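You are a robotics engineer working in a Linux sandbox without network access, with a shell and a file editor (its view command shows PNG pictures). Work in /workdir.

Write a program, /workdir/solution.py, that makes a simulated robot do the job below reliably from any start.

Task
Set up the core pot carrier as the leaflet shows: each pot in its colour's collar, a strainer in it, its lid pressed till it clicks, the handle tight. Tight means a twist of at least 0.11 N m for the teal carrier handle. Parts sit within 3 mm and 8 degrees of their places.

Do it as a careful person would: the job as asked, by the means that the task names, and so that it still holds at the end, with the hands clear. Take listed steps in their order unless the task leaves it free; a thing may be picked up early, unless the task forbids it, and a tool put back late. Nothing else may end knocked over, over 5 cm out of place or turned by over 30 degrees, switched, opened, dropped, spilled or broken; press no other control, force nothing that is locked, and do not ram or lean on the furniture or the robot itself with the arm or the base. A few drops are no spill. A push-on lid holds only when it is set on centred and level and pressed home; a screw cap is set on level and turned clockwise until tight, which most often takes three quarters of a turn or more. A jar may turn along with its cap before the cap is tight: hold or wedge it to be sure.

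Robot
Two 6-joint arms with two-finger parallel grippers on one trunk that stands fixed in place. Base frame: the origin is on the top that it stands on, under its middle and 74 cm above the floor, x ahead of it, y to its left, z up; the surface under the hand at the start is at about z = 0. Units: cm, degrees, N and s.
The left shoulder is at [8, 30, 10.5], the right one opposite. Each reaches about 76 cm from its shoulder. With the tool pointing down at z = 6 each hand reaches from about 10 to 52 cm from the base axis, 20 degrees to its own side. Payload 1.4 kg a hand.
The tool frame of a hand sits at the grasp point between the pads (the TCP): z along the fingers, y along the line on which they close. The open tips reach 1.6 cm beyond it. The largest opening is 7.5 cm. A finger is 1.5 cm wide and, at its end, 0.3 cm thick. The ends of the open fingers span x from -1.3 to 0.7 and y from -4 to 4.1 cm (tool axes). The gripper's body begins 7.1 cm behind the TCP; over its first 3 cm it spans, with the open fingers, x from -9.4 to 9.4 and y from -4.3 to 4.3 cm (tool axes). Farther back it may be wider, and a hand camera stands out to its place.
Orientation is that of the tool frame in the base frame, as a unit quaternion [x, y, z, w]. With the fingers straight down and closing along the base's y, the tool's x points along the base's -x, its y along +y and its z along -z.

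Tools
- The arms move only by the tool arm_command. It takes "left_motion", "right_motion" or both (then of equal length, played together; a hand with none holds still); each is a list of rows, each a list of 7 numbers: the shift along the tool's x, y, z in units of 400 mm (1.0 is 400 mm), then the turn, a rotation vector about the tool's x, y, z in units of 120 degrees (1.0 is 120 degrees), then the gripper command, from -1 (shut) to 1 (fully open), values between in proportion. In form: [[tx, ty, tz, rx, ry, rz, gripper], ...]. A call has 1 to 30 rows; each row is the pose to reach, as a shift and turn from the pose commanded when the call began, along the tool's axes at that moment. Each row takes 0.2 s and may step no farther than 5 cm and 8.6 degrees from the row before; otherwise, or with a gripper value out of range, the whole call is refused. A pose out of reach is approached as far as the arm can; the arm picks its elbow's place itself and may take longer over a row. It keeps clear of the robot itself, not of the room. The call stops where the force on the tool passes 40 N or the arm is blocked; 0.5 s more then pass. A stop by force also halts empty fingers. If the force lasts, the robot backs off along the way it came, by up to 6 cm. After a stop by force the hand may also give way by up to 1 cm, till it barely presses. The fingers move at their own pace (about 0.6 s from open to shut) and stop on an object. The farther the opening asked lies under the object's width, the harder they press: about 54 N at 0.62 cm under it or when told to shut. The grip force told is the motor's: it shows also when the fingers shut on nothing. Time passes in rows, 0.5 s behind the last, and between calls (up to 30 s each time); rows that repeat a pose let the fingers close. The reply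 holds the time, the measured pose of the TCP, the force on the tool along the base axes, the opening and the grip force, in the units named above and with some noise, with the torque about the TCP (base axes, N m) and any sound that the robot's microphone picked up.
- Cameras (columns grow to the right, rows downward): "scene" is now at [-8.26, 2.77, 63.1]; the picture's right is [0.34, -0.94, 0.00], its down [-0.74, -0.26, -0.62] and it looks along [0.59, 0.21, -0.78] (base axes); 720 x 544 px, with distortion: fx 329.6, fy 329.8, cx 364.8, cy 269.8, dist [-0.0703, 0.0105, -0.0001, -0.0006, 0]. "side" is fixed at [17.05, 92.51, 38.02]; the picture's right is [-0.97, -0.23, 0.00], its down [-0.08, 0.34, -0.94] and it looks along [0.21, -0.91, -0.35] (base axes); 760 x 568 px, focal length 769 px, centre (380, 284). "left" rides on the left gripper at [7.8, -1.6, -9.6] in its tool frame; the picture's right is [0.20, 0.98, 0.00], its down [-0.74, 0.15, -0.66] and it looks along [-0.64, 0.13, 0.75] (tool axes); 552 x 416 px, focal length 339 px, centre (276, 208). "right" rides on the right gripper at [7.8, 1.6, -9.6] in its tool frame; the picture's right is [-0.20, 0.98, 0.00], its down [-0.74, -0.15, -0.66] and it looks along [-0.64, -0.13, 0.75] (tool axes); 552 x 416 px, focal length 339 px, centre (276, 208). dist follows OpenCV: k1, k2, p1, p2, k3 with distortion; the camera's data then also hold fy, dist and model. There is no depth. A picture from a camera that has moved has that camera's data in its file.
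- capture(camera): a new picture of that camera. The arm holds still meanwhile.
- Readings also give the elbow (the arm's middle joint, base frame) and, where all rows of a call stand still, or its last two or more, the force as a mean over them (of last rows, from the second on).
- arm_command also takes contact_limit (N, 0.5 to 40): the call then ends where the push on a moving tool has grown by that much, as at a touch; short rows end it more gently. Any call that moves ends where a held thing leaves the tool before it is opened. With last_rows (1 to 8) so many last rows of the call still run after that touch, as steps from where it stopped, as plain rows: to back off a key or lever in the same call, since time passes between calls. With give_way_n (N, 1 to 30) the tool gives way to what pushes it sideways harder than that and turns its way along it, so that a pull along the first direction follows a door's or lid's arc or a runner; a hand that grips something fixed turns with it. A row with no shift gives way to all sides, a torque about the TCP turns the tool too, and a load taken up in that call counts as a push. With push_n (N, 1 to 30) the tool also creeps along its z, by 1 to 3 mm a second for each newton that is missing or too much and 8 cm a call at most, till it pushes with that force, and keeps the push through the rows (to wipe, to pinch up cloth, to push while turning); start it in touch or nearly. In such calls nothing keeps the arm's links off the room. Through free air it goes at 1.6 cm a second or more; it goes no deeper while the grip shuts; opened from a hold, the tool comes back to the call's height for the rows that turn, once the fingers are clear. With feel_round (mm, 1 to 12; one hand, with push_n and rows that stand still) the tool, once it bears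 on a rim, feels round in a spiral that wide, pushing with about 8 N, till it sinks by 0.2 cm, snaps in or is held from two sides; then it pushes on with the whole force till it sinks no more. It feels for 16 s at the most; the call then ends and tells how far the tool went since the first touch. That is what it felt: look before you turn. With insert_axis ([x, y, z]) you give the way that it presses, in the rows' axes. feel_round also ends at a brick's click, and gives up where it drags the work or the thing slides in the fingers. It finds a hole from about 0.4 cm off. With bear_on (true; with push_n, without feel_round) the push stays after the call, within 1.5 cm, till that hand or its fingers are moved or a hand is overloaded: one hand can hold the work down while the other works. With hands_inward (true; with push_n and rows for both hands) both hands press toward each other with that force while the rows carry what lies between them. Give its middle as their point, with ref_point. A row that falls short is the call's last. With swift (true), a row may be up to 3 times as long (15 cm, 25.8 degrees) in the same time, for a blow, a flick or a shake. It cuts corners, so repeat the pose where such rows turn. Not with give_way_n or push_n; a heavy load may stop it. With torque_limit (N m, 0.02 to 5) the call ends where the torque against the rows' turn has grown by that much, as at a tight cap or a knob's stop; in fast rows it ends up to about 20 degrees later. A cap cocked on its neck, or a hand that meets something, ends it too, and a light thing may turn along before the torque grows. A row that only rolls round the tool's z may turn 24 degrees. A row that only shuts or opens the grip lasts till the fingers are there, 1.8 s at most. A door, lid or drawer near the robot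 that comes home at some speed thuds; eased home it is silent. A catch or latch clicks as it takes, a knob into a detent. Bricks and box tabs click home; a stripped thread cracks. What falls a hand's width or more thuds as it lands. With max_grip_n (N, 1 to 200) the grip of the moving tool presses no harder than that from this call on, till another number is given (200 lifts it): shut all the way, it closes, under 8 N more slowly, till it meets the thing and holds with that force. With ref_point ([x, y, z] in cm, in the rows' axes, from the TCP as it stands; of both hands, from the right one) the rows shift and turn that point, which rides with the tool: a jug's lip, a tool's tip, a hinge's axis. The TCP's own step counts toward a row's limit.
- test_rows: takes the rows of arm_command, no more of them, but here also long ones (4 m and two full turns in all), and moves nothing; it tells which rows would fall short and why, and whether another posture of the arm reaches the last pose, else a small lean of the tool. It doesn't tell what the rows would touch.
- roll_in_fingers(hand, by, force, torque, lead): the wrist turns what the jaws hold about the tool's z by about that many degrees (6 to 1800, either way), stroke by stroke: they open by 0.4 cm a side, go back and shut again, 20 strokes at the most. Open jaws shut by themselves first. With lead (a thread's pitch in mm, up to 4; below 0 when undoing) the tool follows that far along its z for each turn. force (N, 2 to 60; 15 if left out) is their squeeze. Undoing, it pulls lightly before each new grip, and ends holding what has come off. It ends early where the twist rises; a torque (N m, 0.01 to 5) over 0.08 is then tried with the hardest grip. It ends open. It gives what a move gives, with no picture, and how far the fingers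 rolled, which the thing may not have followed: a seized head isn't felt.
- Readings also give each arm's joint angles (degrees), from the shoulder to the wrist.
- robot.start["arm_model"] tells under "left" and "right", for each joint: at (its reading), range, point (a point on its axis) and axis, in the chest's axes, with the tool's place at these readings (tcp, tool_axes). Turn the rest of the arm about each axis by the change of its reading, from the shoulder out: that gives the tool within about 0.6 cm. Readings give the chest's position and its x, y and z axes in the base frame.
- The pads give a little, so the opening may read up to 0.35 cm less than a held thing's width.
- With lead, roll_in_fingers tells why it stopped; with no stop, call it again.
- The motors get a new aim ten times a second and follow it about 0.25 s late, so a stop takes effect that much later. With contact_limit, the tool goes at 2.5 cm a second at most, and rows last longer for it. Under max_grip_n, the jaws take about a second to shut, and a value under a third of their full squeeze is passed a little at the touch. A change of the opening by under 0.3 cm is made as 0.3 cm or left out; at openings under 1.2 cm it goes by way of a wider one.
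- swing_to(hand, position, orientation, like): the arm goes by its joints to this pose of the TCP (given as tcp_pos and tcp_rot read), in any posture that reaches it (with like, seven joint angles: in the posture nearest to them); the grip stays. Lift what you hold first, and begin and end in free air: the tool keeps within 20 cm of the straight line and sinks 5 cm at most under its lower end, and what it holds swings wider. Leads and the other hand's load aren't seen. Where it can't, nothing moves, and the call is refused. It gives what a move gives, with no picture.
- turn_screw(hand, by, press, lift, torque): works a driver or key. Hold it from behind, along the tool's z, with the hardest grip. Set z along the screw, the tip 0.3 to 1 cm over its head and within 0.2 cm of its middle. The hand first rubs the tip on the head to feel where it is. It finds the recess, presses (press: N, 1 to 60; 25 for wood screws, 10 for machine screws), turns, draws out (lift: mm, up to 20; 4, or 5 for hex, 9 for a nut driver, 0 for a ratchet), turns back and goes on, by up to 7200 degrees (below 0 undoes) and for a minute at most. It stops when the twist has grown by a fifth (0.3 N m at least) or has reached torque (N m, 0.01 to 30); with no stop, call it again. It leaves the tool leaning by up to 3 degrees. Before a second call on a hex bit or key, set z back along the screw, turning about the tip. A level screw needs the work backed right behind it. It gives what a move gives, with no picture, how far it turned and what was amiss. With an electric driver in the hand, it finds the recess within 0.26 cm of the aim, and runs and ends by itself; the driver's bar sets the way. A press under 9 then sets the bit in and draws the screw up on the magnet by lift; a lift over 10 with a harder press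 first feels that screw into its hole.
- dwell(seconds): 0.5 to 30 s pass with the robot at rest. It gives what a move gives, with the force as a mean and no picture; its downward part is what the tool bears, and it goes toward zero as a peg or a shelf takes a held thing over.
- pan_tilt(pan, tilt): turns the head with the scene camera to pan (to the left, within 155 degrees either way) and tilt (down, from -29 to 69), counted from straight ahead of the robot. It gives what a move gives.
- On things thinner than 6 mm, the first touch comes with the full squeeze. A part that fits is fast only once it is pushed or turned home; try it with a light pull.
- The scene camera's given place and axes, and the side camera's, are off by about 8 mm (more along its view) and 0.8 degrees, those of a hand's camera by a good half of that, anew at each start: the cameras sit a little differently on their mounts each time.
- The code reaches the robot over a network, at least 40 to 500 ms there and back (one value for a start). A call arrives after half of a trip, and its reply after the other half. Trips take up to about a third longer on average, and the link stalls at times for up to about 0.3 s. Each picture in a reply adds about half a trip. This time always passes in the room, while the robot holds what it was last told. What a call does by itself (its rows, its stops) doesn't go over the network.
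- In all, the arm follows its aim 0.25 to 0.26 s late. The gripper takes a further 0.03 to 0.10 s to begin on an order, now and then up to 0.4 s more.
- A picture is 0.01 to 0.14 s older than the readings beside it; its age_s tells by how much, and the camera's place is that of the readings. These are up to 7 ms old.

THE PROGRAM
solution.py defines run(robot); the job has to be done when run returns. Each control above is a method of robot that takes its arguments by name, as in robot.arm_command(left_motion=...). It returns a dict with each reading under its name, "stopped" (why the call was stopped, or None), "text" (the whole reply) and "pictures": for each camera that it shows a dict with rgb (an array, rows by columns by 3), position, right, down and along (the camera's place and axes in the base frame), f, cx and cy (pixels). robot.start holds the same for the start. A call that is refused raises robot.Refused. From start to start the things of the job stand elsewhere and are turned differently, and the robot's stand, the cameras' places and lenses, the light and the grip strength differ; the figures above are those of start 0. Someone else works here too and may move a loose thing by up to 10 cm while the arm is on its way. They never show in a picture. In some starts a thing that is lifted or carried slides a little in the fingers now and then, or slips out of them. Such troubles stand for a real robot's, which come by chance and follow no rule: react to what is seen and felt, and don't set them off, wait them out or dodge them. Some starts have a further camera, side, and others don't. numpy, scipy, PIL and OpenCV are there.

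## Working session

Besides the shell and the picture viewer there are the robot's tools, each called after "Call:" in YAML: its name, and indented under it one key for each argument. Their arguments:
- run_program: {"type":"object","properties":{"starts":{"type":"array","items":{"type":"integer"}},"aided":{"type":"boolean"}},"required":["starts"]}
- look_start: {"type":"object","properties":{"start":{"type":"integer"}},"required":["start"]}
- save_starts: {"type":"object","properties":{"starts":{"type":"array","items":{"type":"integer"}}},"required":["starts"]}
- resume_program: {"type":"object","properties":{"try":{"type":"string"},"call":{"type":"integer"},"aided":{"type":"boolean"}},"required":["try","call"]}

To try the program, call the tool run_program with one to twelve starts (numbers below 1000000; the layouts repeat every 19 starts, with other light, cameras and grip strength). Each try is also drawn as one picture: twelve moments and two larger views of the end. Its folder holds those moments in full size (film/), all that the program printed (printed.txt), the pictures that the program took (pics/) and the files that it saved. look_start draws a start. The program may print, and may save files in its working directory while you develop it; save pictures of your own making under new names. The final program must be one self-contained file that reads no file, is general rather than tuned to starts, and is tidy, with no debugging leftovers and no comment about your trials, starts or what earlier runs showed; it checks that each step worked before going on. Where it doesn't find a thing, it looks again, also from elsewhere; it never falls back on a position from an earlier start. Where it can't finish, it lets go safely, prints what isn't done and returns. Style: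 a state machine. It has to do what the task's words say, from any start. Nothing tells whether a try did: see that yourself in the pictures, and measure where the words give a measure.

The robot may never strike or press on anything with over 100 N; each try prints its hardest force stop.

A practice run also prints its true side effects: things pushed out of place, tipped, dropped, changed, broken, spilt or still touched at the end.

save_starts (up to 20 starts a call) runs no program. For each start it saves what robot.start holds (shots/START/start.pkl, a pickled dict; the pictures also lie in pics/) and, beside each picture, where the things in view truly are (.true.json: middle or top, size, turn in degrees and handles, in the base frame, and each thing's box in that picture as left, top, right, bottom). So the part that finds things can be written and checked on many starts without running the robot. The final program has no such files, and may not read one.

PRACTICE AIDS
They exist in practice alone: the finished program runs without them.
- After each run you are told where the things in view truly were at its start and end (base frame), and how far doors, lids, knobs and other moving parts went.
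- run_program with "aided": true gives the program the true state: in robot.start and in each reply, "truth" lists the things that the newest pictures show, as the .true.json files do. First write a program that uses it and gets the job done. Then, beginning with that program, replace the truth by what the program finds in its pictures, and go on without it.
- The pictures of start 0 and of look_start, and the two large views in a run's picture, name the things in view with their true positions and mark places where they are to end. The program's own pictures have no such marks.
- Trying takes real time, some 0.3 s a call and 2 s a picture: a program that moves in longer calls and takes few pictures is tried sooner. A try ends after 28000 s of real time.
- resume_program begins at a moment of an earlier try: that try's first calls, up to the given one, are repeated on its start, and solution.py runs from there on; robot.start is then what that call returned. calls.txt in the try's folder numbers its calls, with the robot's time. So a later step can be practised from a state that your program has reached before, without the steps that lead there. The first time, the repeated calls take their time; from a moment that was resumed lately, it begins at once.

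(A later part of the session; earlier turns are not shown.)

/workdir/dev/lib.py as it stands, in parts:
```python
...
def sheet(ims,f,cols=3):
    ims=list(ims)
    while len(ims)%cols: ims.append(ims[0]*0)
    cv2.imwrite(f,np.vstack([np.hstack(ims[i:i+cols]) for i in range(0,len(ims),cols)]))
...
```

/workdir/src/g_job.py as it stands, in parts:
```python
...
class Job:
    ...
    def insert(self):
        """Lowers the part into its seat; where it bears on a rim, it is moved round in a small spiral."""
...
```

Call:
run_program:
  starts: [0,4,8,9]
  aided: true

```text
start 0: the program ran to its end; ended at 323 s after 126 calls; force stops 0; side effects: none; picture: runs/011_start0/film.png
truly, at the start (base frame, cm): carrier disc middle [36.9, 13.8, 1.1], turned 153.0 degrees; red core pot middle [37.8, -11.0, 1.9], turned -90.0 degrees; white core strainer middle [44.5, -11.0, 2.2], turned -90.0 degrees; orange core pot middle [37.8, 45.8, 1.9], turned -90.0 degrees; white core strainer middle [44.5, 45.8, 2.2], turned -90.0 degrees; yellow core pot middle [37.8, 32.2, 1.9], turned -90.0 degrees; white core strainer middle [44.5, 32.2, 2.2], turned -90.0 degrees; green core pot middle [37.8, -17.8, 1.9], turned -90.0 degrees; white core strainer middle [44.5, -17.8, 2.2], turned -90.0 degrees; blue core pot middle [37.8, -4.2, 1.9], turned -90.0 degrees; white core strainer middle [44.5, -4.2, 2.2], turned -90.0 degrees; purple core pot middle [37.8, 39.0, 1.9], turned -90.0 degrees; white core strainer middle [44.5, 39.0, 2.2], turned -90.0 degrees; pale blue pot lid middle [31.1, -11.0, 1.3], turned -90.0 degrees; pale blue pot lid middle [31.1, 45.8, 1.3], turned -90.0 degrees; pale blue pot lid middle [31.1, 32.2, 1.3], turned -90.0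 degrees
truly, at the end (base frame, cm): carrier disc middle [36.9, 13.8, 1.1], turned 153.0 degrees; red core pot middle [37.8, -11.0, 1.9], turned -90.0 degrees; white core strainer middle [44.5, -11.0, 2.2], turned -90.0 degrees; orange core pot middle [37.8, 45.8, 1.9], turned -90.0 degrees; white core strainer middle [44.5, 45.8, 2.2], turned -90.0 degrees; yellow core pot middle [37.8, 32.2, 1.9], turned -90.0 degrees; white core strainer middle [44.5, 32.2, 2.2], turned -90.0 degrees; green core pot middle [37.8, -17.8, 1.9], turned -90.0 degrees; white core strainer middle [44.5, -17.8, 2.2], turned -90.0 degrees; blue core pot middle [37.8, -4.2, 1.9], turned -90.0 degrees; white core strainer middle [44.5, -4.2, 2.2], turned -90.0 degrees; purple core pot middle [37.8, 39.0, 1.9], turned -90.0 degrees; white core strainer middle [44.5, 39.0, 2.2], turned -90.0 degrees; pale blue pot lid middle [31.1, -11.0, 1.3], turned -90.0 degrees; pale blue pot lid middle [31.1, 45.8, 1.3], turned -90.0 degrees; pale blue pot lid middle [31.1, 32.2, 1.3], turned -90.0 degrees
Not done: handle (centre)

start 4: the program ran to its end; ended at 217 s after 104 calls; force stops 0; side effects: none; picture: runs/011_start4/film.png
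truly, at the start (base frame, cm): carrier disc middle [27.3, -19.8, 1.1], turned -73.0 degrees; red core pot middle [32.8, -46.0, 1.9], turned -90.0 degrees; white core strainer middle [39.5, -46.0, 2.2], turned -90.0 degrees; orange core pot middle [32.8, 10.6, 1.9], turned -93.0 degrees; white core strainer middle [39.5, 10.2, 2.2], turned -93.0 degrees; yellow core pot middle [32.1, -3.0, 1.9], turned -93.0 degrees; white core strainer middle [38.8, -3.4, 2.2], turned -93.0 degrees; green core pot middle [32.8, -52.8, 1.9], turned -90.0 degrees; white core strainer middle [39.5, -52.8, 2.2], turned -90.0 degrees; blue core pot middle [32.8, -39.2, 1.9], turned -90.0 degrees; white core strainer middle [39.5, -39.2, 2.2], turned -90.0 degrees; purple core pot middle [32.4, 3.8, 1.9], turned -93.0 degrees; white core strainer middle [39.1, 3.4, 2.2], turned -93.0 degrees; pale blue pot lid middle [26.1, -46.0, 1.3], turned -90.0 degrees; pale blue pot lid middle [26.1, 10.9, 1.3], turned -93.0 degrees; pale blue pot lid middle [25.4, -2.7, 1.3], turned -93.0 degrees
truly, at the end (base frame, cm): carrier disc middle [27.3, -19.8, 1.1], turned -73.0 degrees; red core pot middle [32.8, -46.0, 1.9], turned -90.0 degrees; white core strainer middle [39.5, -46.0, 2.2], turned -90.0 degrees; orange core pot middle [32.8, 10.6, 1.9], turned -93.0 degrees; white core strainer middle [39.5, 10.2, 2.2], turned -93.0 degrees; yellow core pot middle [32.1, -3.0, 1.9], turned -93.0 degrees; white core strainer middle [38.8, -3.4, 2.2], turned -93.0 degrees; green core pot middle [32.8, -52.8, 1.9], turned -90.0 degrees; white core strainer middle [39.5, -52.8, 2.2], turned -90.0 degrees; blue core pot middle [32.8, -39.2, 1.9], turned -90.0 degrees; white core strainer middle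 [39.5, -39.2, 2.2], turned -90.0 degrees; purple core pot middle [32.4, 3.8, 1.9], turned -93.0 degrees; white core strainer middle [39.1, 3.4, 2.2], turned -93.0 degrees; pale blue pot lid middle [26.1, -46.0, 1.3], turned -90.0 degrees; pale blue pot lid middle [26.1, 10.9, 1.3], turned -93.0 degrees; pale blue pot lid middle [25.4, -2.7, 1.3], turned -93.0 degrees
Not done: handle (centre)

start 8: the program ran to its end; ended at 90 s after 59 calls; force stops 0; side effects: none; picture: runs/011_start8/film.png
truly, at the start (base frame, cm): carrier disc middle [21.1, -23.9, 1.1], turned 89.0 degrees; red core pot middle [32.8, -46.0, 1.9], turned -90.0 degrees; white core strainer middle [39.5, -46.0, 2.2], turned -90.0 degrees; orange core pot middle [33.1, 10.3, 1.9], turned -82.0 degrees; white core strainer middle [39.8, 11.2, 2.2], turned -82.0 degrees; yellow core pot middle [35.1, -3.2, 1.9], turned -82.0 degrees; white core strainer middle [41.7, -2.2, 2.2], turned -82.0 degrees; green core pot middle [32.8, -52.8, 1.9], turned -90.0 degrees; white core strainer middle [39.5, -52.8, 2.2], turned -90.0 degrees; blue core pot middle [32.8, -39.2, 1.9], turned -90.0 degrees; white core strainer middle [39.5, -39.2, 2.2], turned -90.0 degrees; purple core pot middle [34.1, 3.6, 1.9], turned -82.0 degrees; white core strainer middle [40.7, 4.5, 2.2], turned -82.0 degrees; pale blue pot lid middle [26.1, -46.0, 1.3], turned -90.0 degrees; pale blue pot lid middle [26.5, 9.3, 1.3], turned -82.0 degrees; pale blue pot lid middle [28.4, -4.1, 1.3], turned -82.0 degrees
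truly, at the end (base frame, cm): carrier disc middle [21.1, -23.9, 1.1], turned 89.0 degrees; red core pot middle [32.8, -46.0, 1.9], turned -90.0 degrees; white core strainer middle [39.5, -46.0, 2.2], turned -90.0 degrees; orange core pot middle [33.1, 10.3, 1.9], turned -82.0 degrees; white core strainer middle [39.8, 11.2, 2.2], turned -82.0 degrees; yellow core pot middle [35.1, -3.2, 1.9], turned -82.0 degrees; white core strainer middle [41.7, -2.2, 2.2], turned -82.0 degrees; green core pot middle [32.8, -52.8, 1.9], turned -90.0 degrees; white core strainer middle [39.5, -52.8, 2.2], turned -90.0 degrees; blue core pot middle [32.8, -39.2, 1.9], turned -90.0 degrees; white core strainer middle [39.5, -39.2, 2.2], turned -90.0 degrees; purple core pot middle [34.1, 3.6, 1.9], turned -82.0 degrees; white core strainer middle [40.7, 4.5, 2.2], turned -82.0 degrees; pale blue pot lid middle [26.1, -46.0, 1.3], turned -90.0 degrees; pale blue pot lid middle [26.5, 9.3, 1.3], turned -82.0 degrees; pale blue pot lid middle [28.4, -4.1, 1.3], turned -82.0 degrees
Not done: handle (centre)

start 9: the program ran to its end; ended at 307 s after 137 calls; force stops 0; side effects: none; picture: runs/011_start9/film.png
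truly, at the start (base frame, cm): carrier disc middle [27.7, -19.6, 1.1], turned 110.0 degrees; red core pot middle [33.3, -45.4, 1.9], turned -93.0 degrees; white core strainer middle [40.0, -45.8, 2.2], turned -93.0 degrees; orange core pot middle [32.8, 10.8, 1.9], turned -90.0 degrees; white core strainer middle [39.5, 10.8, 2.2], turned -90.0 degrees; yellow core pot middle [32.8, -2.8, 1.9], turned -90.0 degrees; white core strainer middle [39.5, -2.8, 2.2], turned -90.0 degrees; white core strainer middle [39.6, -52.6, 2.2], turned -93.0 degrees; blue core pot middle [33.7, -38.6, 1.9], turned -93.0 degrees; white core strainer middle [40.4, -39.0, 2.2], turned -93.0 degrees; purple core pot middle [32.8, 4.0, 1.9], turned -90.0 degrees; white core strainer middle [39.5, 4.0, 2.2], turned -90.0 degrees; pale blue pot lid middle [26.6, -45.0, 1.3], turned -93.0 degrees; pale blue pot lid middle [26.1, 10.8, 1.3], turned -90.0 degrees; pale blue pot lid middle [26.1, -2.8, 1.3], turned -90.0 degrees; pale blue pot lid middle [26.2, -51.8, 1.3], turned -93.0 degrees
truly, at the end (base frame, cm): carrier disc middle [27.7, -19.6, 1.1], turned 110.0 degrees; red core pot middle [33.3, -45.4, 1.9], turned -93.0 degrees; white core strainer middle [40.0, -45.8, 2.2], turned -93.0 degrees; orange core pot middle [32.8, 10.8, 1.9], turned -90.0 degrees; white core strainer middle [39.5, 10.8, 2.2], turned -90.0 degrees; yellow core pot middle [32.8, -2.8, 1.9], turned -90.0 degrees; white core strainer middle [39.5, -2.8, 2.2], turned -90.0 degrees; green core pot middle [32.9, -52.2, 1.9], turned -93.0 degrees; white core strainer middle [39.6, -52.6, 2.2], turned -93.0 degrees; blue core pot middle [33.7, -38.6, 1.9], turned -93.0 degrees; white core strainer middle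 [40.4, -39.0, 2.2], turned -93.0 degrees; purple core pot middle [32.8, 4.0, 1.9], turned -90.0 degrees; white core strainer middle [39.5, 4.0, 2.2], turned -90.0 degrees; pale blue pot lid middle [26.6, -45.0, 1.3], turned -93.0 degrees; pale blue pot lid middle [26.1, 10.8, 1.3], turned -90.0 degrees; pale blue pot lid middle [26.1, -2.8, 1.3], turned -90.0 degrees
Not done: handle (centre)
```

```bash
cd /workdir; sed -n '/known/,$p' runs/011_start4/notes.txt | cut -c1-210 | grep -v "pic " | head -150
```

```text
   known ['lid']
CHOOSE t20 None
CALIBRATE t20 None
  #12 t23.3 arm l n6 [ 27.35 -12.18  12.1 ] F [ 1.4 -3.8  2.1] Tz 0.07 w 7.5 g 0.0   
      ok  disc sup 0.93/706 chi 3 step [-0.02  0.17 -0.45] [ 0.3 -0.   0.1] at [ 26.85 -19.84  -0.  ] tilt 0.0
    left [0.91 0.94 0.01 1.63 0.99 1.82] [-0.01  0.14  1.04  2.14] [0.43 0.97 1.36 0.49 0.28 0.52] mount [ 0.5 -0.1  0.1] 2
    right [0. 0. 0. 0. 0. 0.] [0.1 0.1 0.9 2.2] [2. 2. 2. 2. 2. 2.] mount [0. 0. 0.] 0
   known []
CHOOSE t23 None
CALIBRATE t23 None
  #14 t27.8 arm l n13 [ 18.45 -16.31  12.03] F [ 1.9 -8.8  3.3] Tz -0.07 w 7.5 g 0.1   
      ok  disc sup 0.87/721 chi 9 step [-0.07 -0.12  0.28] [-0.3  0.1 -0. ] at [ 26.82 -19.81  -0.  ] tilt 0.0
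    left [ 1.17 -0.62 -0.82  1.29  1.16  2.15] [0.11 0.42 1.08 2.1 ] [0.3  0.68 1.3  0.46 0.13 0.38] mount [ 0.51 -0.12  0.12] 3
    right [0. 0. 0. 0. 0. 0.] [0.1 0.1 0.9 2.2] [2. 2. 2. 2. 2. 2.] mount [0. 0. 0.] 0
   known []
CHOOSE t28 None
CALIBRATE t28 None
  #16 t33.0 arm l n17 [33.65 33.94 20.14] F [ 1.7 -0.2  1.2] Tz 0.11 w 7.5 g 0.0   
  #17 t37.3 arm r n17 [ 16.36 -21.57  15.02] F [-0.2 -0.8  0.4] Tz 0.0 w 7.5 g 0.0   
      ok  disc sup 0.88/671 chi 6 step [0.33 1.52 0.37] [ 2.4 -2.1 -0.7] at [ 26.85 -19.72  -0.  ] tilt 0.0
    left [ 0.99 -0.83 -0.52  1.19  1.15  2.07] [0.11 0.43 1.06 2.18] [0.28 0.67 1.3  0.45 0.13 0.37] mount [ 0.52 -0.12  0.12] 3
    right [-1.68  1.71 -0.63  2.21  0.71 -2.21] [0.13 0.03 0.98 2.2 ] [0.53 0.65 1.24 0.39 0.33 0.63] mount [ 0.08 -0.09 -0.29] 1
   known []
CHOOSE t37 None
CALIBRATE t37 None
  #19 t40.7 arm r n8 [ 20.78 -16.16  11.94] F [ 0.9  0.8 -0.1] Tz 0.06 w 7.5 g 0.1   
      ok  disc sup 0.91/641 chi 4 step [ 0.05 -0.07 -0.29] [-0.1  0.2 -0.2] at [ 26.7  -19.76  -0.01] tilt 0.0
    left [ 0.7  -0.79 -0.62  1.29  1.15  1.86] [0.11 0.42 1.02 2.14] [0.25 0.66 1.29 0.45 0.13 0.35] mount [ 0.52 -0.14  0.13] 3
    right [-1.51  1.72 -0.51  2.79  0.55 -2.11] [-0.11  0.    0.93  2.17] [0.39 0.61 1.22 0.28 0.24 0.49] mount [ 0.12 -0.05 -0.24] 2
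   known []
CHOOSE t41 None
CALIBRATE t41 None
  #21 t45.9 arm r n17 [ 20.98 -27.02  12.05] F [ 0.9 -0.3  2.5] Tz 0.04 w 7.5 g 0.1   
      ok  disc sup 0.86/726 chi 17 step [-0.15 -0.66  0.09] [-0.5  0.  -0.3] at [ 26.11 -19.96  -0.01] tilt 0.0
    left [ 0.05 -0.72 -0.57  1.39  1.19  1.41] [0.11 0.39 1.   2.1 ] [0.17 0.64 1.28 0.44 0.13 0.32] mount [ 0.53 -0.18  0.15] 3
    right [-0.97  0.36 -0.    3.38  0.44 -1.56] [-0.04  0.06  0.24  1.53] [0.3  0.35 1.14 0.22 0.13 0.39] mount [ 0.11 -0.02 -0.23] 3
   known []
CHOOSE t46 None
EXAMINE t46 handle
  #23 t51.4 arm r n19 [ 14.98 -39.81  15.91] F [-0.4 -1.3  1.7] Tz 0.09 w 7.5 g 0.1   
  #24 t56.1 arm r n19 [  3.03 -43.86   9.81] F [ 1.7  0.8 -0.9] Tz 0.03 w 7.5 g 0.0   
CHOOSE t56 handle
APPROACH t56 handle right -> [ -1.  -61.2   0. ] cost 3.5 take [-83.   8. 122. 196.  17. -47.] lean 23 leave [-79. -14. 122. 132.  53.  36.]
  #26 t63.0 arm r n23 [ -0.02 -48.9    6.6 ] F [-0.8 -0.5  2. ] Tz 0.0 w 4.4 g 0.0   
      ok  handle sup 0.71/226 chi 5 step [ 0.14  0.46 -0.05] [ 0.5 -0.3  0.2] at [ -5.37 -44.94   1.55] tilt 89.0
GRASP t63 handle
  #28 t65.5 arm r n5 [  0.2  -48.65   2.85] F [ 0.  -0.2  1.4] Tz 0.06 w 4.4 g 0.0   
      ok  handle sup 0.65/212 chi 2 step [ 0.04 -0.06 -0.21] [-0.3  0.2  0.1] at [ -5.36 -44.91   1.52] tilt 89.0
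  #30 t68.8 arm r n2 [  0.23 -48.58   2.77] F [-0.7 -0.6  0.9] Tz 0.02 w 2.53 g 24.9   
  #31 t70.5 arm r n4 [  0.25 -48.69   6.81] F [ 0.9  0.  -1.9] Tz 0.02 w 2.53 g 24.6   
SET_DOWN t70 handle
  #32 t76.4 arm r n25 [  0.01 -60.42  10.6 ] F [-0.3  0.5  1.7] Tz 0.01 w 2.49 g 22.3   
      ok  handle sup 0.62/161 chi 13 step [-0.28 -0.06 -0.11] [ 0.9 -0.1  0.2] at [ -0.8  -61.17   3.79] tilt 1.2 loc [ 5.75 -0.02  3.8 ]
  #34 t79.2 arm r n5 [ -0.12 -60.27   7.38] F [ 0.3 -0.3  0.9] Tz 0.01 w 2.49 g 21.8   
      ok  handle sup 0.74/159 chi 7 step [-0.22 -0.13 -0.07] [-0.2  1.   0. ] at [ -0.99 -61.21   0.53] tilt 0.4 loc [ 5.79 -0.03  3.87]
  #36 t81.5 arm r n3 [ -0.2  -60.64   7.2 ] F [-0.2  2.   3.3] Tz 0.01 w 2.49 g 22.2   
  #37 t83.0 arm r n2 [ -0.12 -60.6    7.06] F [ 0.6 -0.4  0.6] Tz -0.01 w 4.38 g 0.0   
  #38 t84.7 arm r n4 [ -0.02 -60.68  11.18] F [ 0.2 -1.3  0.1] Tz 0.01 w 4.38 g 0.0   
      BAD handle sup 0.42/154 chi 4 step [-0.39 -0.46  0.07] [ 0.2 -0.7 -0.1] at [ -1.13 -61.4    0.  ] tilt 0.0
      BAD handle sup 0.59/155 chi 2 step [-0.8  -0.58  0.04] [ 2.  -0.9  0. ] at [ -1.13 -61.4    0.  ] tilt 0.0
      BAD handle sup 0.42/154 chi 4 step [-0.39 -0.46  0.07] [ 0.2 -0.7 -0.1] at [ -1.13 -61.4    0.  ] tilt 0.0
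CHOOSE t85 handle
EXAMINE t85 handle
  #40 t91.0 arm r n21 [ -3.97 -54.36   9.84] F [ 0.2 -1.3  1.3] Tz -0.02 w 7.48 g 0.0   
      BAD handle sup 0.15/241 chi 1 step [-0.27 -0.62  0.01] [-2.8 -1.4  4.2] at [ -0.06 -64.46   1.32] tilt 90.0
CHOOSE t91 handle
SEARCH t91 handle
  #42 t94.5 arm r n9 [  2.67 -52.27  13.92] F [ 0.2  0.6 -1.1] Tz 0.0 w 7.48 g 0.0   
      BAD handle sup 0.41/263 chi 2 step [ 0.33  0.9  -0.07] [-4.1  1.5  0.1] at [ -0.89 -62.23   1.32] tilt 90.0
CHOOSE t94 handle
SEARCH t94 handle
  #44 t97.5 arm r n6 [ 14.62 -56.52  20.05] F [ 0.1  0.8 -0.5] Tz -0.13 w 7.48 g 0.1   
  #45 t99.4 pan r n0 [ 14.67 -56.47  20.06] F [-0.5  0.1 -1. ] Tz -0.02 w 7.48 g 0.1   
  #46 t100.8 dwe r n0 [ 14.67 -56.48  20.06] F [-0.4  1.  -0.3] Tz -0.02 w 7.48 g 0.0   
CHOOSE t101 handle
EXAMINE t101 handle
  #48 t104.6 arm r n7 [  2.27 -55.42  11.41] F [ 0.8  1.7 -0.6] Tz 0.06 w 7.48 g 0.0   
      BAD handle sup 0.32/261 chi 2 step [ 0.44  1.   -0.  ] [-3.5  1.5  0.2] at [ -1.37 -62.5    1.32] tilt 90.0
CHOOSE t105 handle
SEARCH t105 handle
  #50 t107.3 arm r n5 [  7.71 -57.79  14.03] F [ 0.1  1.5 -0.6] Tz -0.03 w 7.48 g 0.1   
      BAD handle sup 0.35/274 chi 3 step [0.37 0.57 0.23] [-5.9  3.7  1. ] at [ -0.82 -62.06   1.32] tilt 90.0
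CHOOSE t107 handle
SEARCH t107 handle
  #52 t110.6 arm r n8 [ 13.   -40.89  14.15] F [-0.4 -1.5  0.4] Tz 0.04 w 7.48 g 0.1   
      ok  lid sup 1.00/64 chi 20 step [-0.57 -0.69 -0.04] [-0.5 -0.2 -0.2] at [ 24.47 -53.28   0.37] tilt 0.0
CHOOSE t111 handle
EXAMINE t111 handle
  #54 t114.1 arm r n9 [  2.92 -62.77  11.55] F [ 0.3  2.8 -1.3] Tz -0.05 w 7.48 g 0.0   
      BAD handle sup 0.32/235 chi 9 step [ 0.21 -0.    0.87] [-1.7 10.8 -0.1] at [ -7.98 -62.93   1.32] tilt 90.0
      BAD handle sup 0.32/235 chi 9 step [ 0.21 -0.    0.87] [-1.7 10.8 -0.1] at [ -7.98 -62.93   1.32] tilt 90.0
CHOOSE t114 handle
SEARCH t114 handle
  #56 t116.8 arm r n4 [  4.26 -70.39  14.15] F [ 0.   6.4 -3.6] Tz -0.05 w 7.48 g 0.1   
      BAD handle sup 0.29/257 chi 2 step [ 0.25 -0.05  0.41] [ 1.6  5.2 -0. ] at [ -7.65 -59.86   1.32] tilt 90.0
CHOOSE t117 handle
SEARCH t117 handle
  #58 t121.0 arm r n12 [ 14.67 -56.51  19.98] F [ 0.7 -4.1  2.3] Tz -0.01 w 7.48 g 0.0   
  #59 t123.4 pan r n0 [ 14.71 -56.55  19.97] F [ 0.1 -2.3  1.5] Tz -0.02 w 7.48 g 0.0   
  #60 t124.8 dwe r n0 [ 14.71 -56.55  19.97] F [ 0.5 -1.4  1. ] Tz -0.03 w 7.48 g 0.1   
CHOOSE t125 handle
SEARCH t125 handle
  #62 t131.2 arm l n19 [28.96 12.59 13.86] F [0.8 0.1 1.7] Tz 0.01 w 7.5 g 0.1   
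      ok  disc sup 0.68/750 chi 11 step [-0.2   0.25 -0.57] [ 0.4  0.  -0.3] at [ 26.16 -20.59  -0.  ] tilt 0.0
      BAD red pot sup 0.56/118 chi 2 step [-0.02  0.14  0.03] [5.4 0.6 0. ] at [ 31.41 -46.46   0.37] tilt 0.0
      BAD strainer sup 0.55/89 chi 6 step [-0.71  5.14  1.63] [5.6 1.  0.1] at [ 38.24 -46.7    0.37] tilt 0.0
      BAD green pot sup 0.44/116 chi 1 step [ 0.05 -2.42 -0.66] [-1.1 -2.9  0. ] at [ 31.32 -53.12   0.37] tilt 0.0
      BAD green pot sup 0.43/115 chi 1 step [ 0.04 -1.93 -0.54] [-1.1 -3.3  0. ] at [ 31.32 -53.12   0.37] tilt 0.0
      BAD green pot sup 0.46/118 chi 1 step [ 0.11 -1.72 -0.77] [ 3.8 -1.5  0. ] at [ 31.2  -54.59   0.37] tilt 0.0
      BAD strainer sup 0.17/118 chi 1 step [ 0.06 -0.97 -0.23] [ 2.4 -1.5  0. ] at [ 38.13 -53.4    0.37] tilt 0.0
      BAD green pot sup 0.45/118 chi 1 step [ 0.11 -1.9  -0.82] [ 3.8 -1.4 -0. ] at [ 31.2  -54.59   0.37] tilt 0.0
CHOOSE t131 handle
SEARCH t131 handle
  #64 t137.3 arm l n19 [33.8  33.96 20.15] F [4.5 0.1 2.3] Tz -0.05 w 7.5 g 0.1   
  #65 t141.0 arm r n14 [ 20.54 -46.16  14.  ] F [ 0.3 -0.6  1.1] Tz -0.06 w 7.48 g 0.1   
      BAD lid sup 0.99/79 chi 34 step [-0.32 -0.65 -0.05] [-0.4 -0.7 -0.3] at [ 24.78 -46.52   0.37] tilt 0.0
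      BAD lid sup 0.99/79 chi 34 step [-0.32 -0.65 -0.05] [-0.4 -0.7 -0.3] at [ 24.78 -46.52   0.37] tilt 0.0
      BAD lid sup 0.06/66 chi 0 step [ 0.03  0.01 -0.04] [ 0.1  0.2 -0. ] at [ 24.88 -39.7    0.37] tilt 0.0
      BAD lid sup 0.16/65 chi 10 step [-0.07 -0.45  0.18] [ 0.3 -0.2 -0. ] at [ 24.88 -39.7    0.37] tilt 0.0
      ok  lid sup 0.97/80 chi 17 step [-0.19 -0.55  0.06] [-1.  -0.5 -0.2] at [ 24.49 -53.68   0.36] tilt 0.0
CHOOSE t141 handle
SEARCH t141 handle
  #67 t144.8 arm r n9 [ 21.86 -69.56  14.05] F [-0.4  1.6 -1.1] Tz -0.02 w 7.48 g 0.1   
CHOOSE t145 handle
SEARCH t145 handle
  #69 t148.6 arm r n11 [ 14.62 -56.88  20.01] F [ 2.1 -2.7  2.4] Tz 0.01 w 7.48 g 0.1   
  #70 t151.2 pan r n0 [ 14.56 -56.71  19.87] F [ 0.2 -0.7  0.6] Tz 0.03 w 7.48 g 0.1   
  #71 t152.6 dwe r n0 [ 14.55 -56.71  19.87] F [ 0.2 -1.2  0.9] Tz 0.03 w 7.48 g 0.0   
CHOOSE t153 handle
EXAMINE t153 handle
  #73 t156.3 arm r n7 [ -2.46 -53.9   10.  ] F [-0.8 -0.4 -0.1] Tz 0.0 w 7.48 g 0.1   
      BAD handle sup 0.16/242 chi 1 step [ 0.54 -0.04  0.2 ] [-3.  -0.7 -4.6] at [ -0.43 -64.45   1.32] tilt 90.0
CHOOSE t156 handle
SEARCH t156 handle
  #75 t158.6 arm r n3 [ -4.12 -49.3   14.1 ] F [ 0.7  1.2 -2.2] Tz 0.0 w 7.48 g 0.1   
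      BAD handle sup 0.38/258 chi 4 step [-1.21  3.73  0.8 ] [1.5 1.4 0. ] at [  0.64 -66.91   0.  ] tilt 0.0
CHOOSE t159 handle
SEARCH t159 handle
  #77 t161.9 arm r n7 [  5.78 -60.2   14.05] F [-1.1  5.7 -3.8] Tz 0.11 w 7.48 g 0.0   
      BAD handle sup 0.29/257 chi 1 step [ 0.02 -0.19 -0.1 ] [-2.3  1.9  0.3] at [ -5.35 -67.     1.32] tilt 90.0
CHOOSE t162 handle
SEARCH t162 handle
  #79 t165.0 arm r n7 [  3.04 -42.56  13.92] F [-0.3 -1.5  0.8] Tz 0.03 w 7.48 g 0.1   
CHOOSE t165 handle
EXAMINE t165 handle
  #81 t168.1 arm r n7 [ -0.22 -60.26  10.  ] F [ 0.6  2.  -0.2] Tz -0.03 w 7.48 g 0.0   
      BAD handle sup 0.29/230 chi 2 step [ 0.05  0.15 -0.03] [-5.  2.  1.] at [ -1.13 -61.48   1.32] tilt 90.0
      BAD handle sup 0.29/230 chi 2 step [ 0.05  0.15 -0.03] [-5.  2.  1.] at [ -1.13 -61.48   1.32] tilt 90.0
CHOOSE t168 handle
SEARCH t168 handle
```

```bash
cd /workdir && tail -50 runs/011_start8/notes.txt | cut -c1-210
```

```text
  #35 t64.8 arm l n6 [  5.68 -16.32   9.88] F [ 1.  -2.2 -0.1] Tz -0.01 w 7.5 g 0.0   
  #36 pic 13 left
CHOOSE t65 handle
EXAMINE t65 handle
  #37 t66.1 arm l n2 [  5.71 -16.2    9.91] F [ 0.1 -0.2  0.4] Tz 0.0 w 7.5 g 0.1   
  #38 pic 14 left
CHOOSE t66 handle
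EXAMINE t66 handle
  #39 t68.1 arm l n6 [ 14.19 -18.41  14.43] F [-0.4 -2.   0.9] Tz 0.02 w 7.5 g 0.1   
  #40 pic 15 left
CHOOSE t68 handle
EXAMINE t68 handle
  #41 t70.1 arm l n6 [  5.63 -16.25   9.96] F [-0.2 -1.4  0.1] Tz 0.04 w 7.5 g 0.0   
  #42 pic 16 left
CHOOSE t70 handle
EXAMINE t70 handle
  #43 t71.4 arm l n2 [  5.63 -16.22   9.99] F [-0.4 -1.5 -0.5] Tz -0.01 w 7.5 g 0.0   
  #44 pic 17 left
CHOOSE t71 handle
EXAMINE t71 handle
  #45 t73.4 arm l n6 [ 14.12 -18.33  14.41] F [-1.2  3.3 -1.2] Tz 0.06 w 7.5 g 0.0   
  #46 pic 18 left
CHOOSE t73 handle
EXAMINE t73 handle
  #47 t75.4 arm l n6 [  5.52 -16.28  10.02] F [ 0.1 -1.9  0.4] Tz -0.03 w 7.5 g 0.0   
  #48 pic 19 left
CHOOSE t75 handle
EXAMINE t75 handle
  #49 t76.7 arm l n2 [  5.56 -16.25  10.04] F [-0.6 -0.5  0.9] Tz 0.0 w 7.5 g 0.0   
  #50 pic 20 left
CHOOSE t77 handle
EXAMINE t77 handle
  #51 t78.8 arm l n6 [ 14.1  -18.31  14.47] F [-0.3  7.1 -3.7] Tz 0.08 w 7.5 g 0.0   
  #52 pic 21 left
CHOOSE t79 handle
EXAMINE t79 handle
  #53 t80.8 arm l n6 [  5.66 -16.26   9.97] F [-0.3 -1.2  0.8] Tz 0.0 w 7.5 g 0.0   
  #54 pic 22 left
CHOOSE t81 handle
EXAMINE t81 handle
  #55 t82.0 arm l n2 [  5.64 -16.26   9.97] F [ 0.2 -1.7  0.5] Tz -0.01 w 7.5 g 0.1   
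  #56 pic 23 left
CHOOSE t82 handle
EXAMINE t82 handle
  #57 t84.1 arm l n6 [ 14.07 -18.33  14.35] F [-1.1  2.5 -1.4] Tz 0.0 w 7.5 g 0.0   
  #58 pic 24 left
CHOOSE t84 handle
FINISH t84 handle
  #59 t89.7 arm l n24 [33.6  33.79 20.03] F [4.9 0.8 4.3] Tz -0.09 w 7.5 g 0.1   
END t90
```

```bash
cd /workdir && python - <<'EOF'
import sys; sys.path.insert(0,'dev')
from lib import *
import glob
fs=sorted(glob.glob('runs/011_start4/pics/*.png')); fs=[f for f in fs if '/000' not in f]
print([f.split('/')[-1] for f in fs][:22])
ims=[cv2.resize(cv2.imread(f),(552,416)) for f in fs[7:16]]
sheet(ims,'tmp/a.png',3)
EOF
sed -n '1,/EXAMINE/p' runs/011_start8/notes.txt | grep -v "pic \|left \[\|right \[" | cut -c1-200 | tail -20; sed -n '/EXAMINE/,$p' runs/011_start8/notes.txt | head -20 | cut -c1-200
```

```text
['011_scene.png', '014_left.png', '016_left.png', '019_left.png', '023_right.png', '026_right.png', '029_right.png', '033_right.png', '037_right.png', '039_right.png', '045_right.png', '047_right.png', '052_right.png', '055_right.png', '057_right.png', '062_scene.png', '064_right.png', '067_right.png', '069_right.png', '072_right.png', '074_right.png', '079_scene.png']
CALIBRATE t20 None
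  #14 t22.9 arm l n8 [ 17.1  -15.69  11.86] F [-0.3  0.3 -0.4] Tz -0.02 w 7.5 g 0.0   
      ok  disc sup 0.92/718 chi 1 step [-0.13 -0.06 -0.01] [-0.1 -0.  -0.1] at [ 21.18 -23.79   0.  ] tilt 0.0
   known []
CHOOSE t23 None
CALIBRATE t23 None
   known []
CHOOSE t23 None
CALIBRATE t23 None
  #16 t27.5 arm l n18 [33.67 33.8  20.06] F [ 4.9 -1.1  4. ] Tz 0.1 w 7.5 g 0.1   
  #17 t30.9 arm r n14 [ 14.98 -20.44  12.13] F [ 0.9 -0.7  0.7] Tz 0.06 w 7.5 g 0.0   
      ok  disc sup 0.85/670 chi 8 step [-0.31 -1.53 -0.64] [-3.7  3.3  2.1] at [ 21.61 -23.8    0.  ] tilt 0.0
   known []
CHOOSE t31 None
CALIBRATE t31 None
  #19 t37.4 arm r n27 [ 18.76 -28.    12.1 ] F [1.  0.  1.2] Tz -0.02 w 7.5 g 0.1   
      ok  disc sup 0.91/668 chi 9 step [-0.09  0.48 -0.09] [ 0.4 -0.3 -0.1] at [ 22.38 -23.44  -0.  ] tilt 0.0
   known []
CHOOSE t37 None
EXAMINE t37 handle
EXAMINE t37 handle
  #21 t41.5 arm r n15 [ 31.45 -41.9   19.94] F [-2.   1.2 -3.1] Tz 0.04 w 7.5 g 0.1   
  #22 t45.1 arm r n15 [  9.97 -43.66  10.07] F [ 0.1 -1.7  0.4] Tz -0.03 w 7.5 g 0.1   
  #23 pic 7 right
CHOOSE t45 handle
APPROACH t45 handle right -> [  1.09 -60.36   1.32] cost 7.9 take [-80.   0. 118. 192.   4. -18.] lean 13 leave [-100.   19.  115.  190.   -6.   29.]
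  #24 t49.2 arm r n11 [  6.16 -45.44   6.49] F [-1.1 -0.8  1.1] Tz 0.01 w 4.4 g 0.0   
  #25 pic 8 right
      BAD handle sup 0.00/233 chi 0 step [0. 0. 0.] [0. 0. 0.] at [  9.19 -51.06   1.29] tilt 89.3
      BAD handle sup 0.00/233 chi 0 step [0. 0. 0.] [0. 0. 0.] at [  9.19 -51.06   1.29] tilt 89.3
      ok  handle sup 0.52/152 chi 3 step [ 0.12  0.11 -0.53] [-1.2  4.1 -0.7] at [  3.05 -39.48   1.06] tilt 86.1
EXAMINE t49 handle
  #26 t51.9 arm r n6 [ 14.47 -56.72  20.02] F [-1.2  4.1 -4.3] Tz -0.05 w 4.4 g 0.1   
  #27 t57.5 arm l n25 [ 14.12 -18.66  14.41] F [-2.8  7.3 -3.6] Tz 0.05 w 7.5 g 0.1   
  #28 pic 9 left
CHOOSE t58 handle
EXAMINE t58 handle
  #29 t59.5 arm l n6 [  5.81 -16.38   9.99] F [-0.2 -2.2 -0.5] Tz -0.02 w 7.5 g 0.1   
  #30 pic 10 left
CHOOSE t60 handle
```

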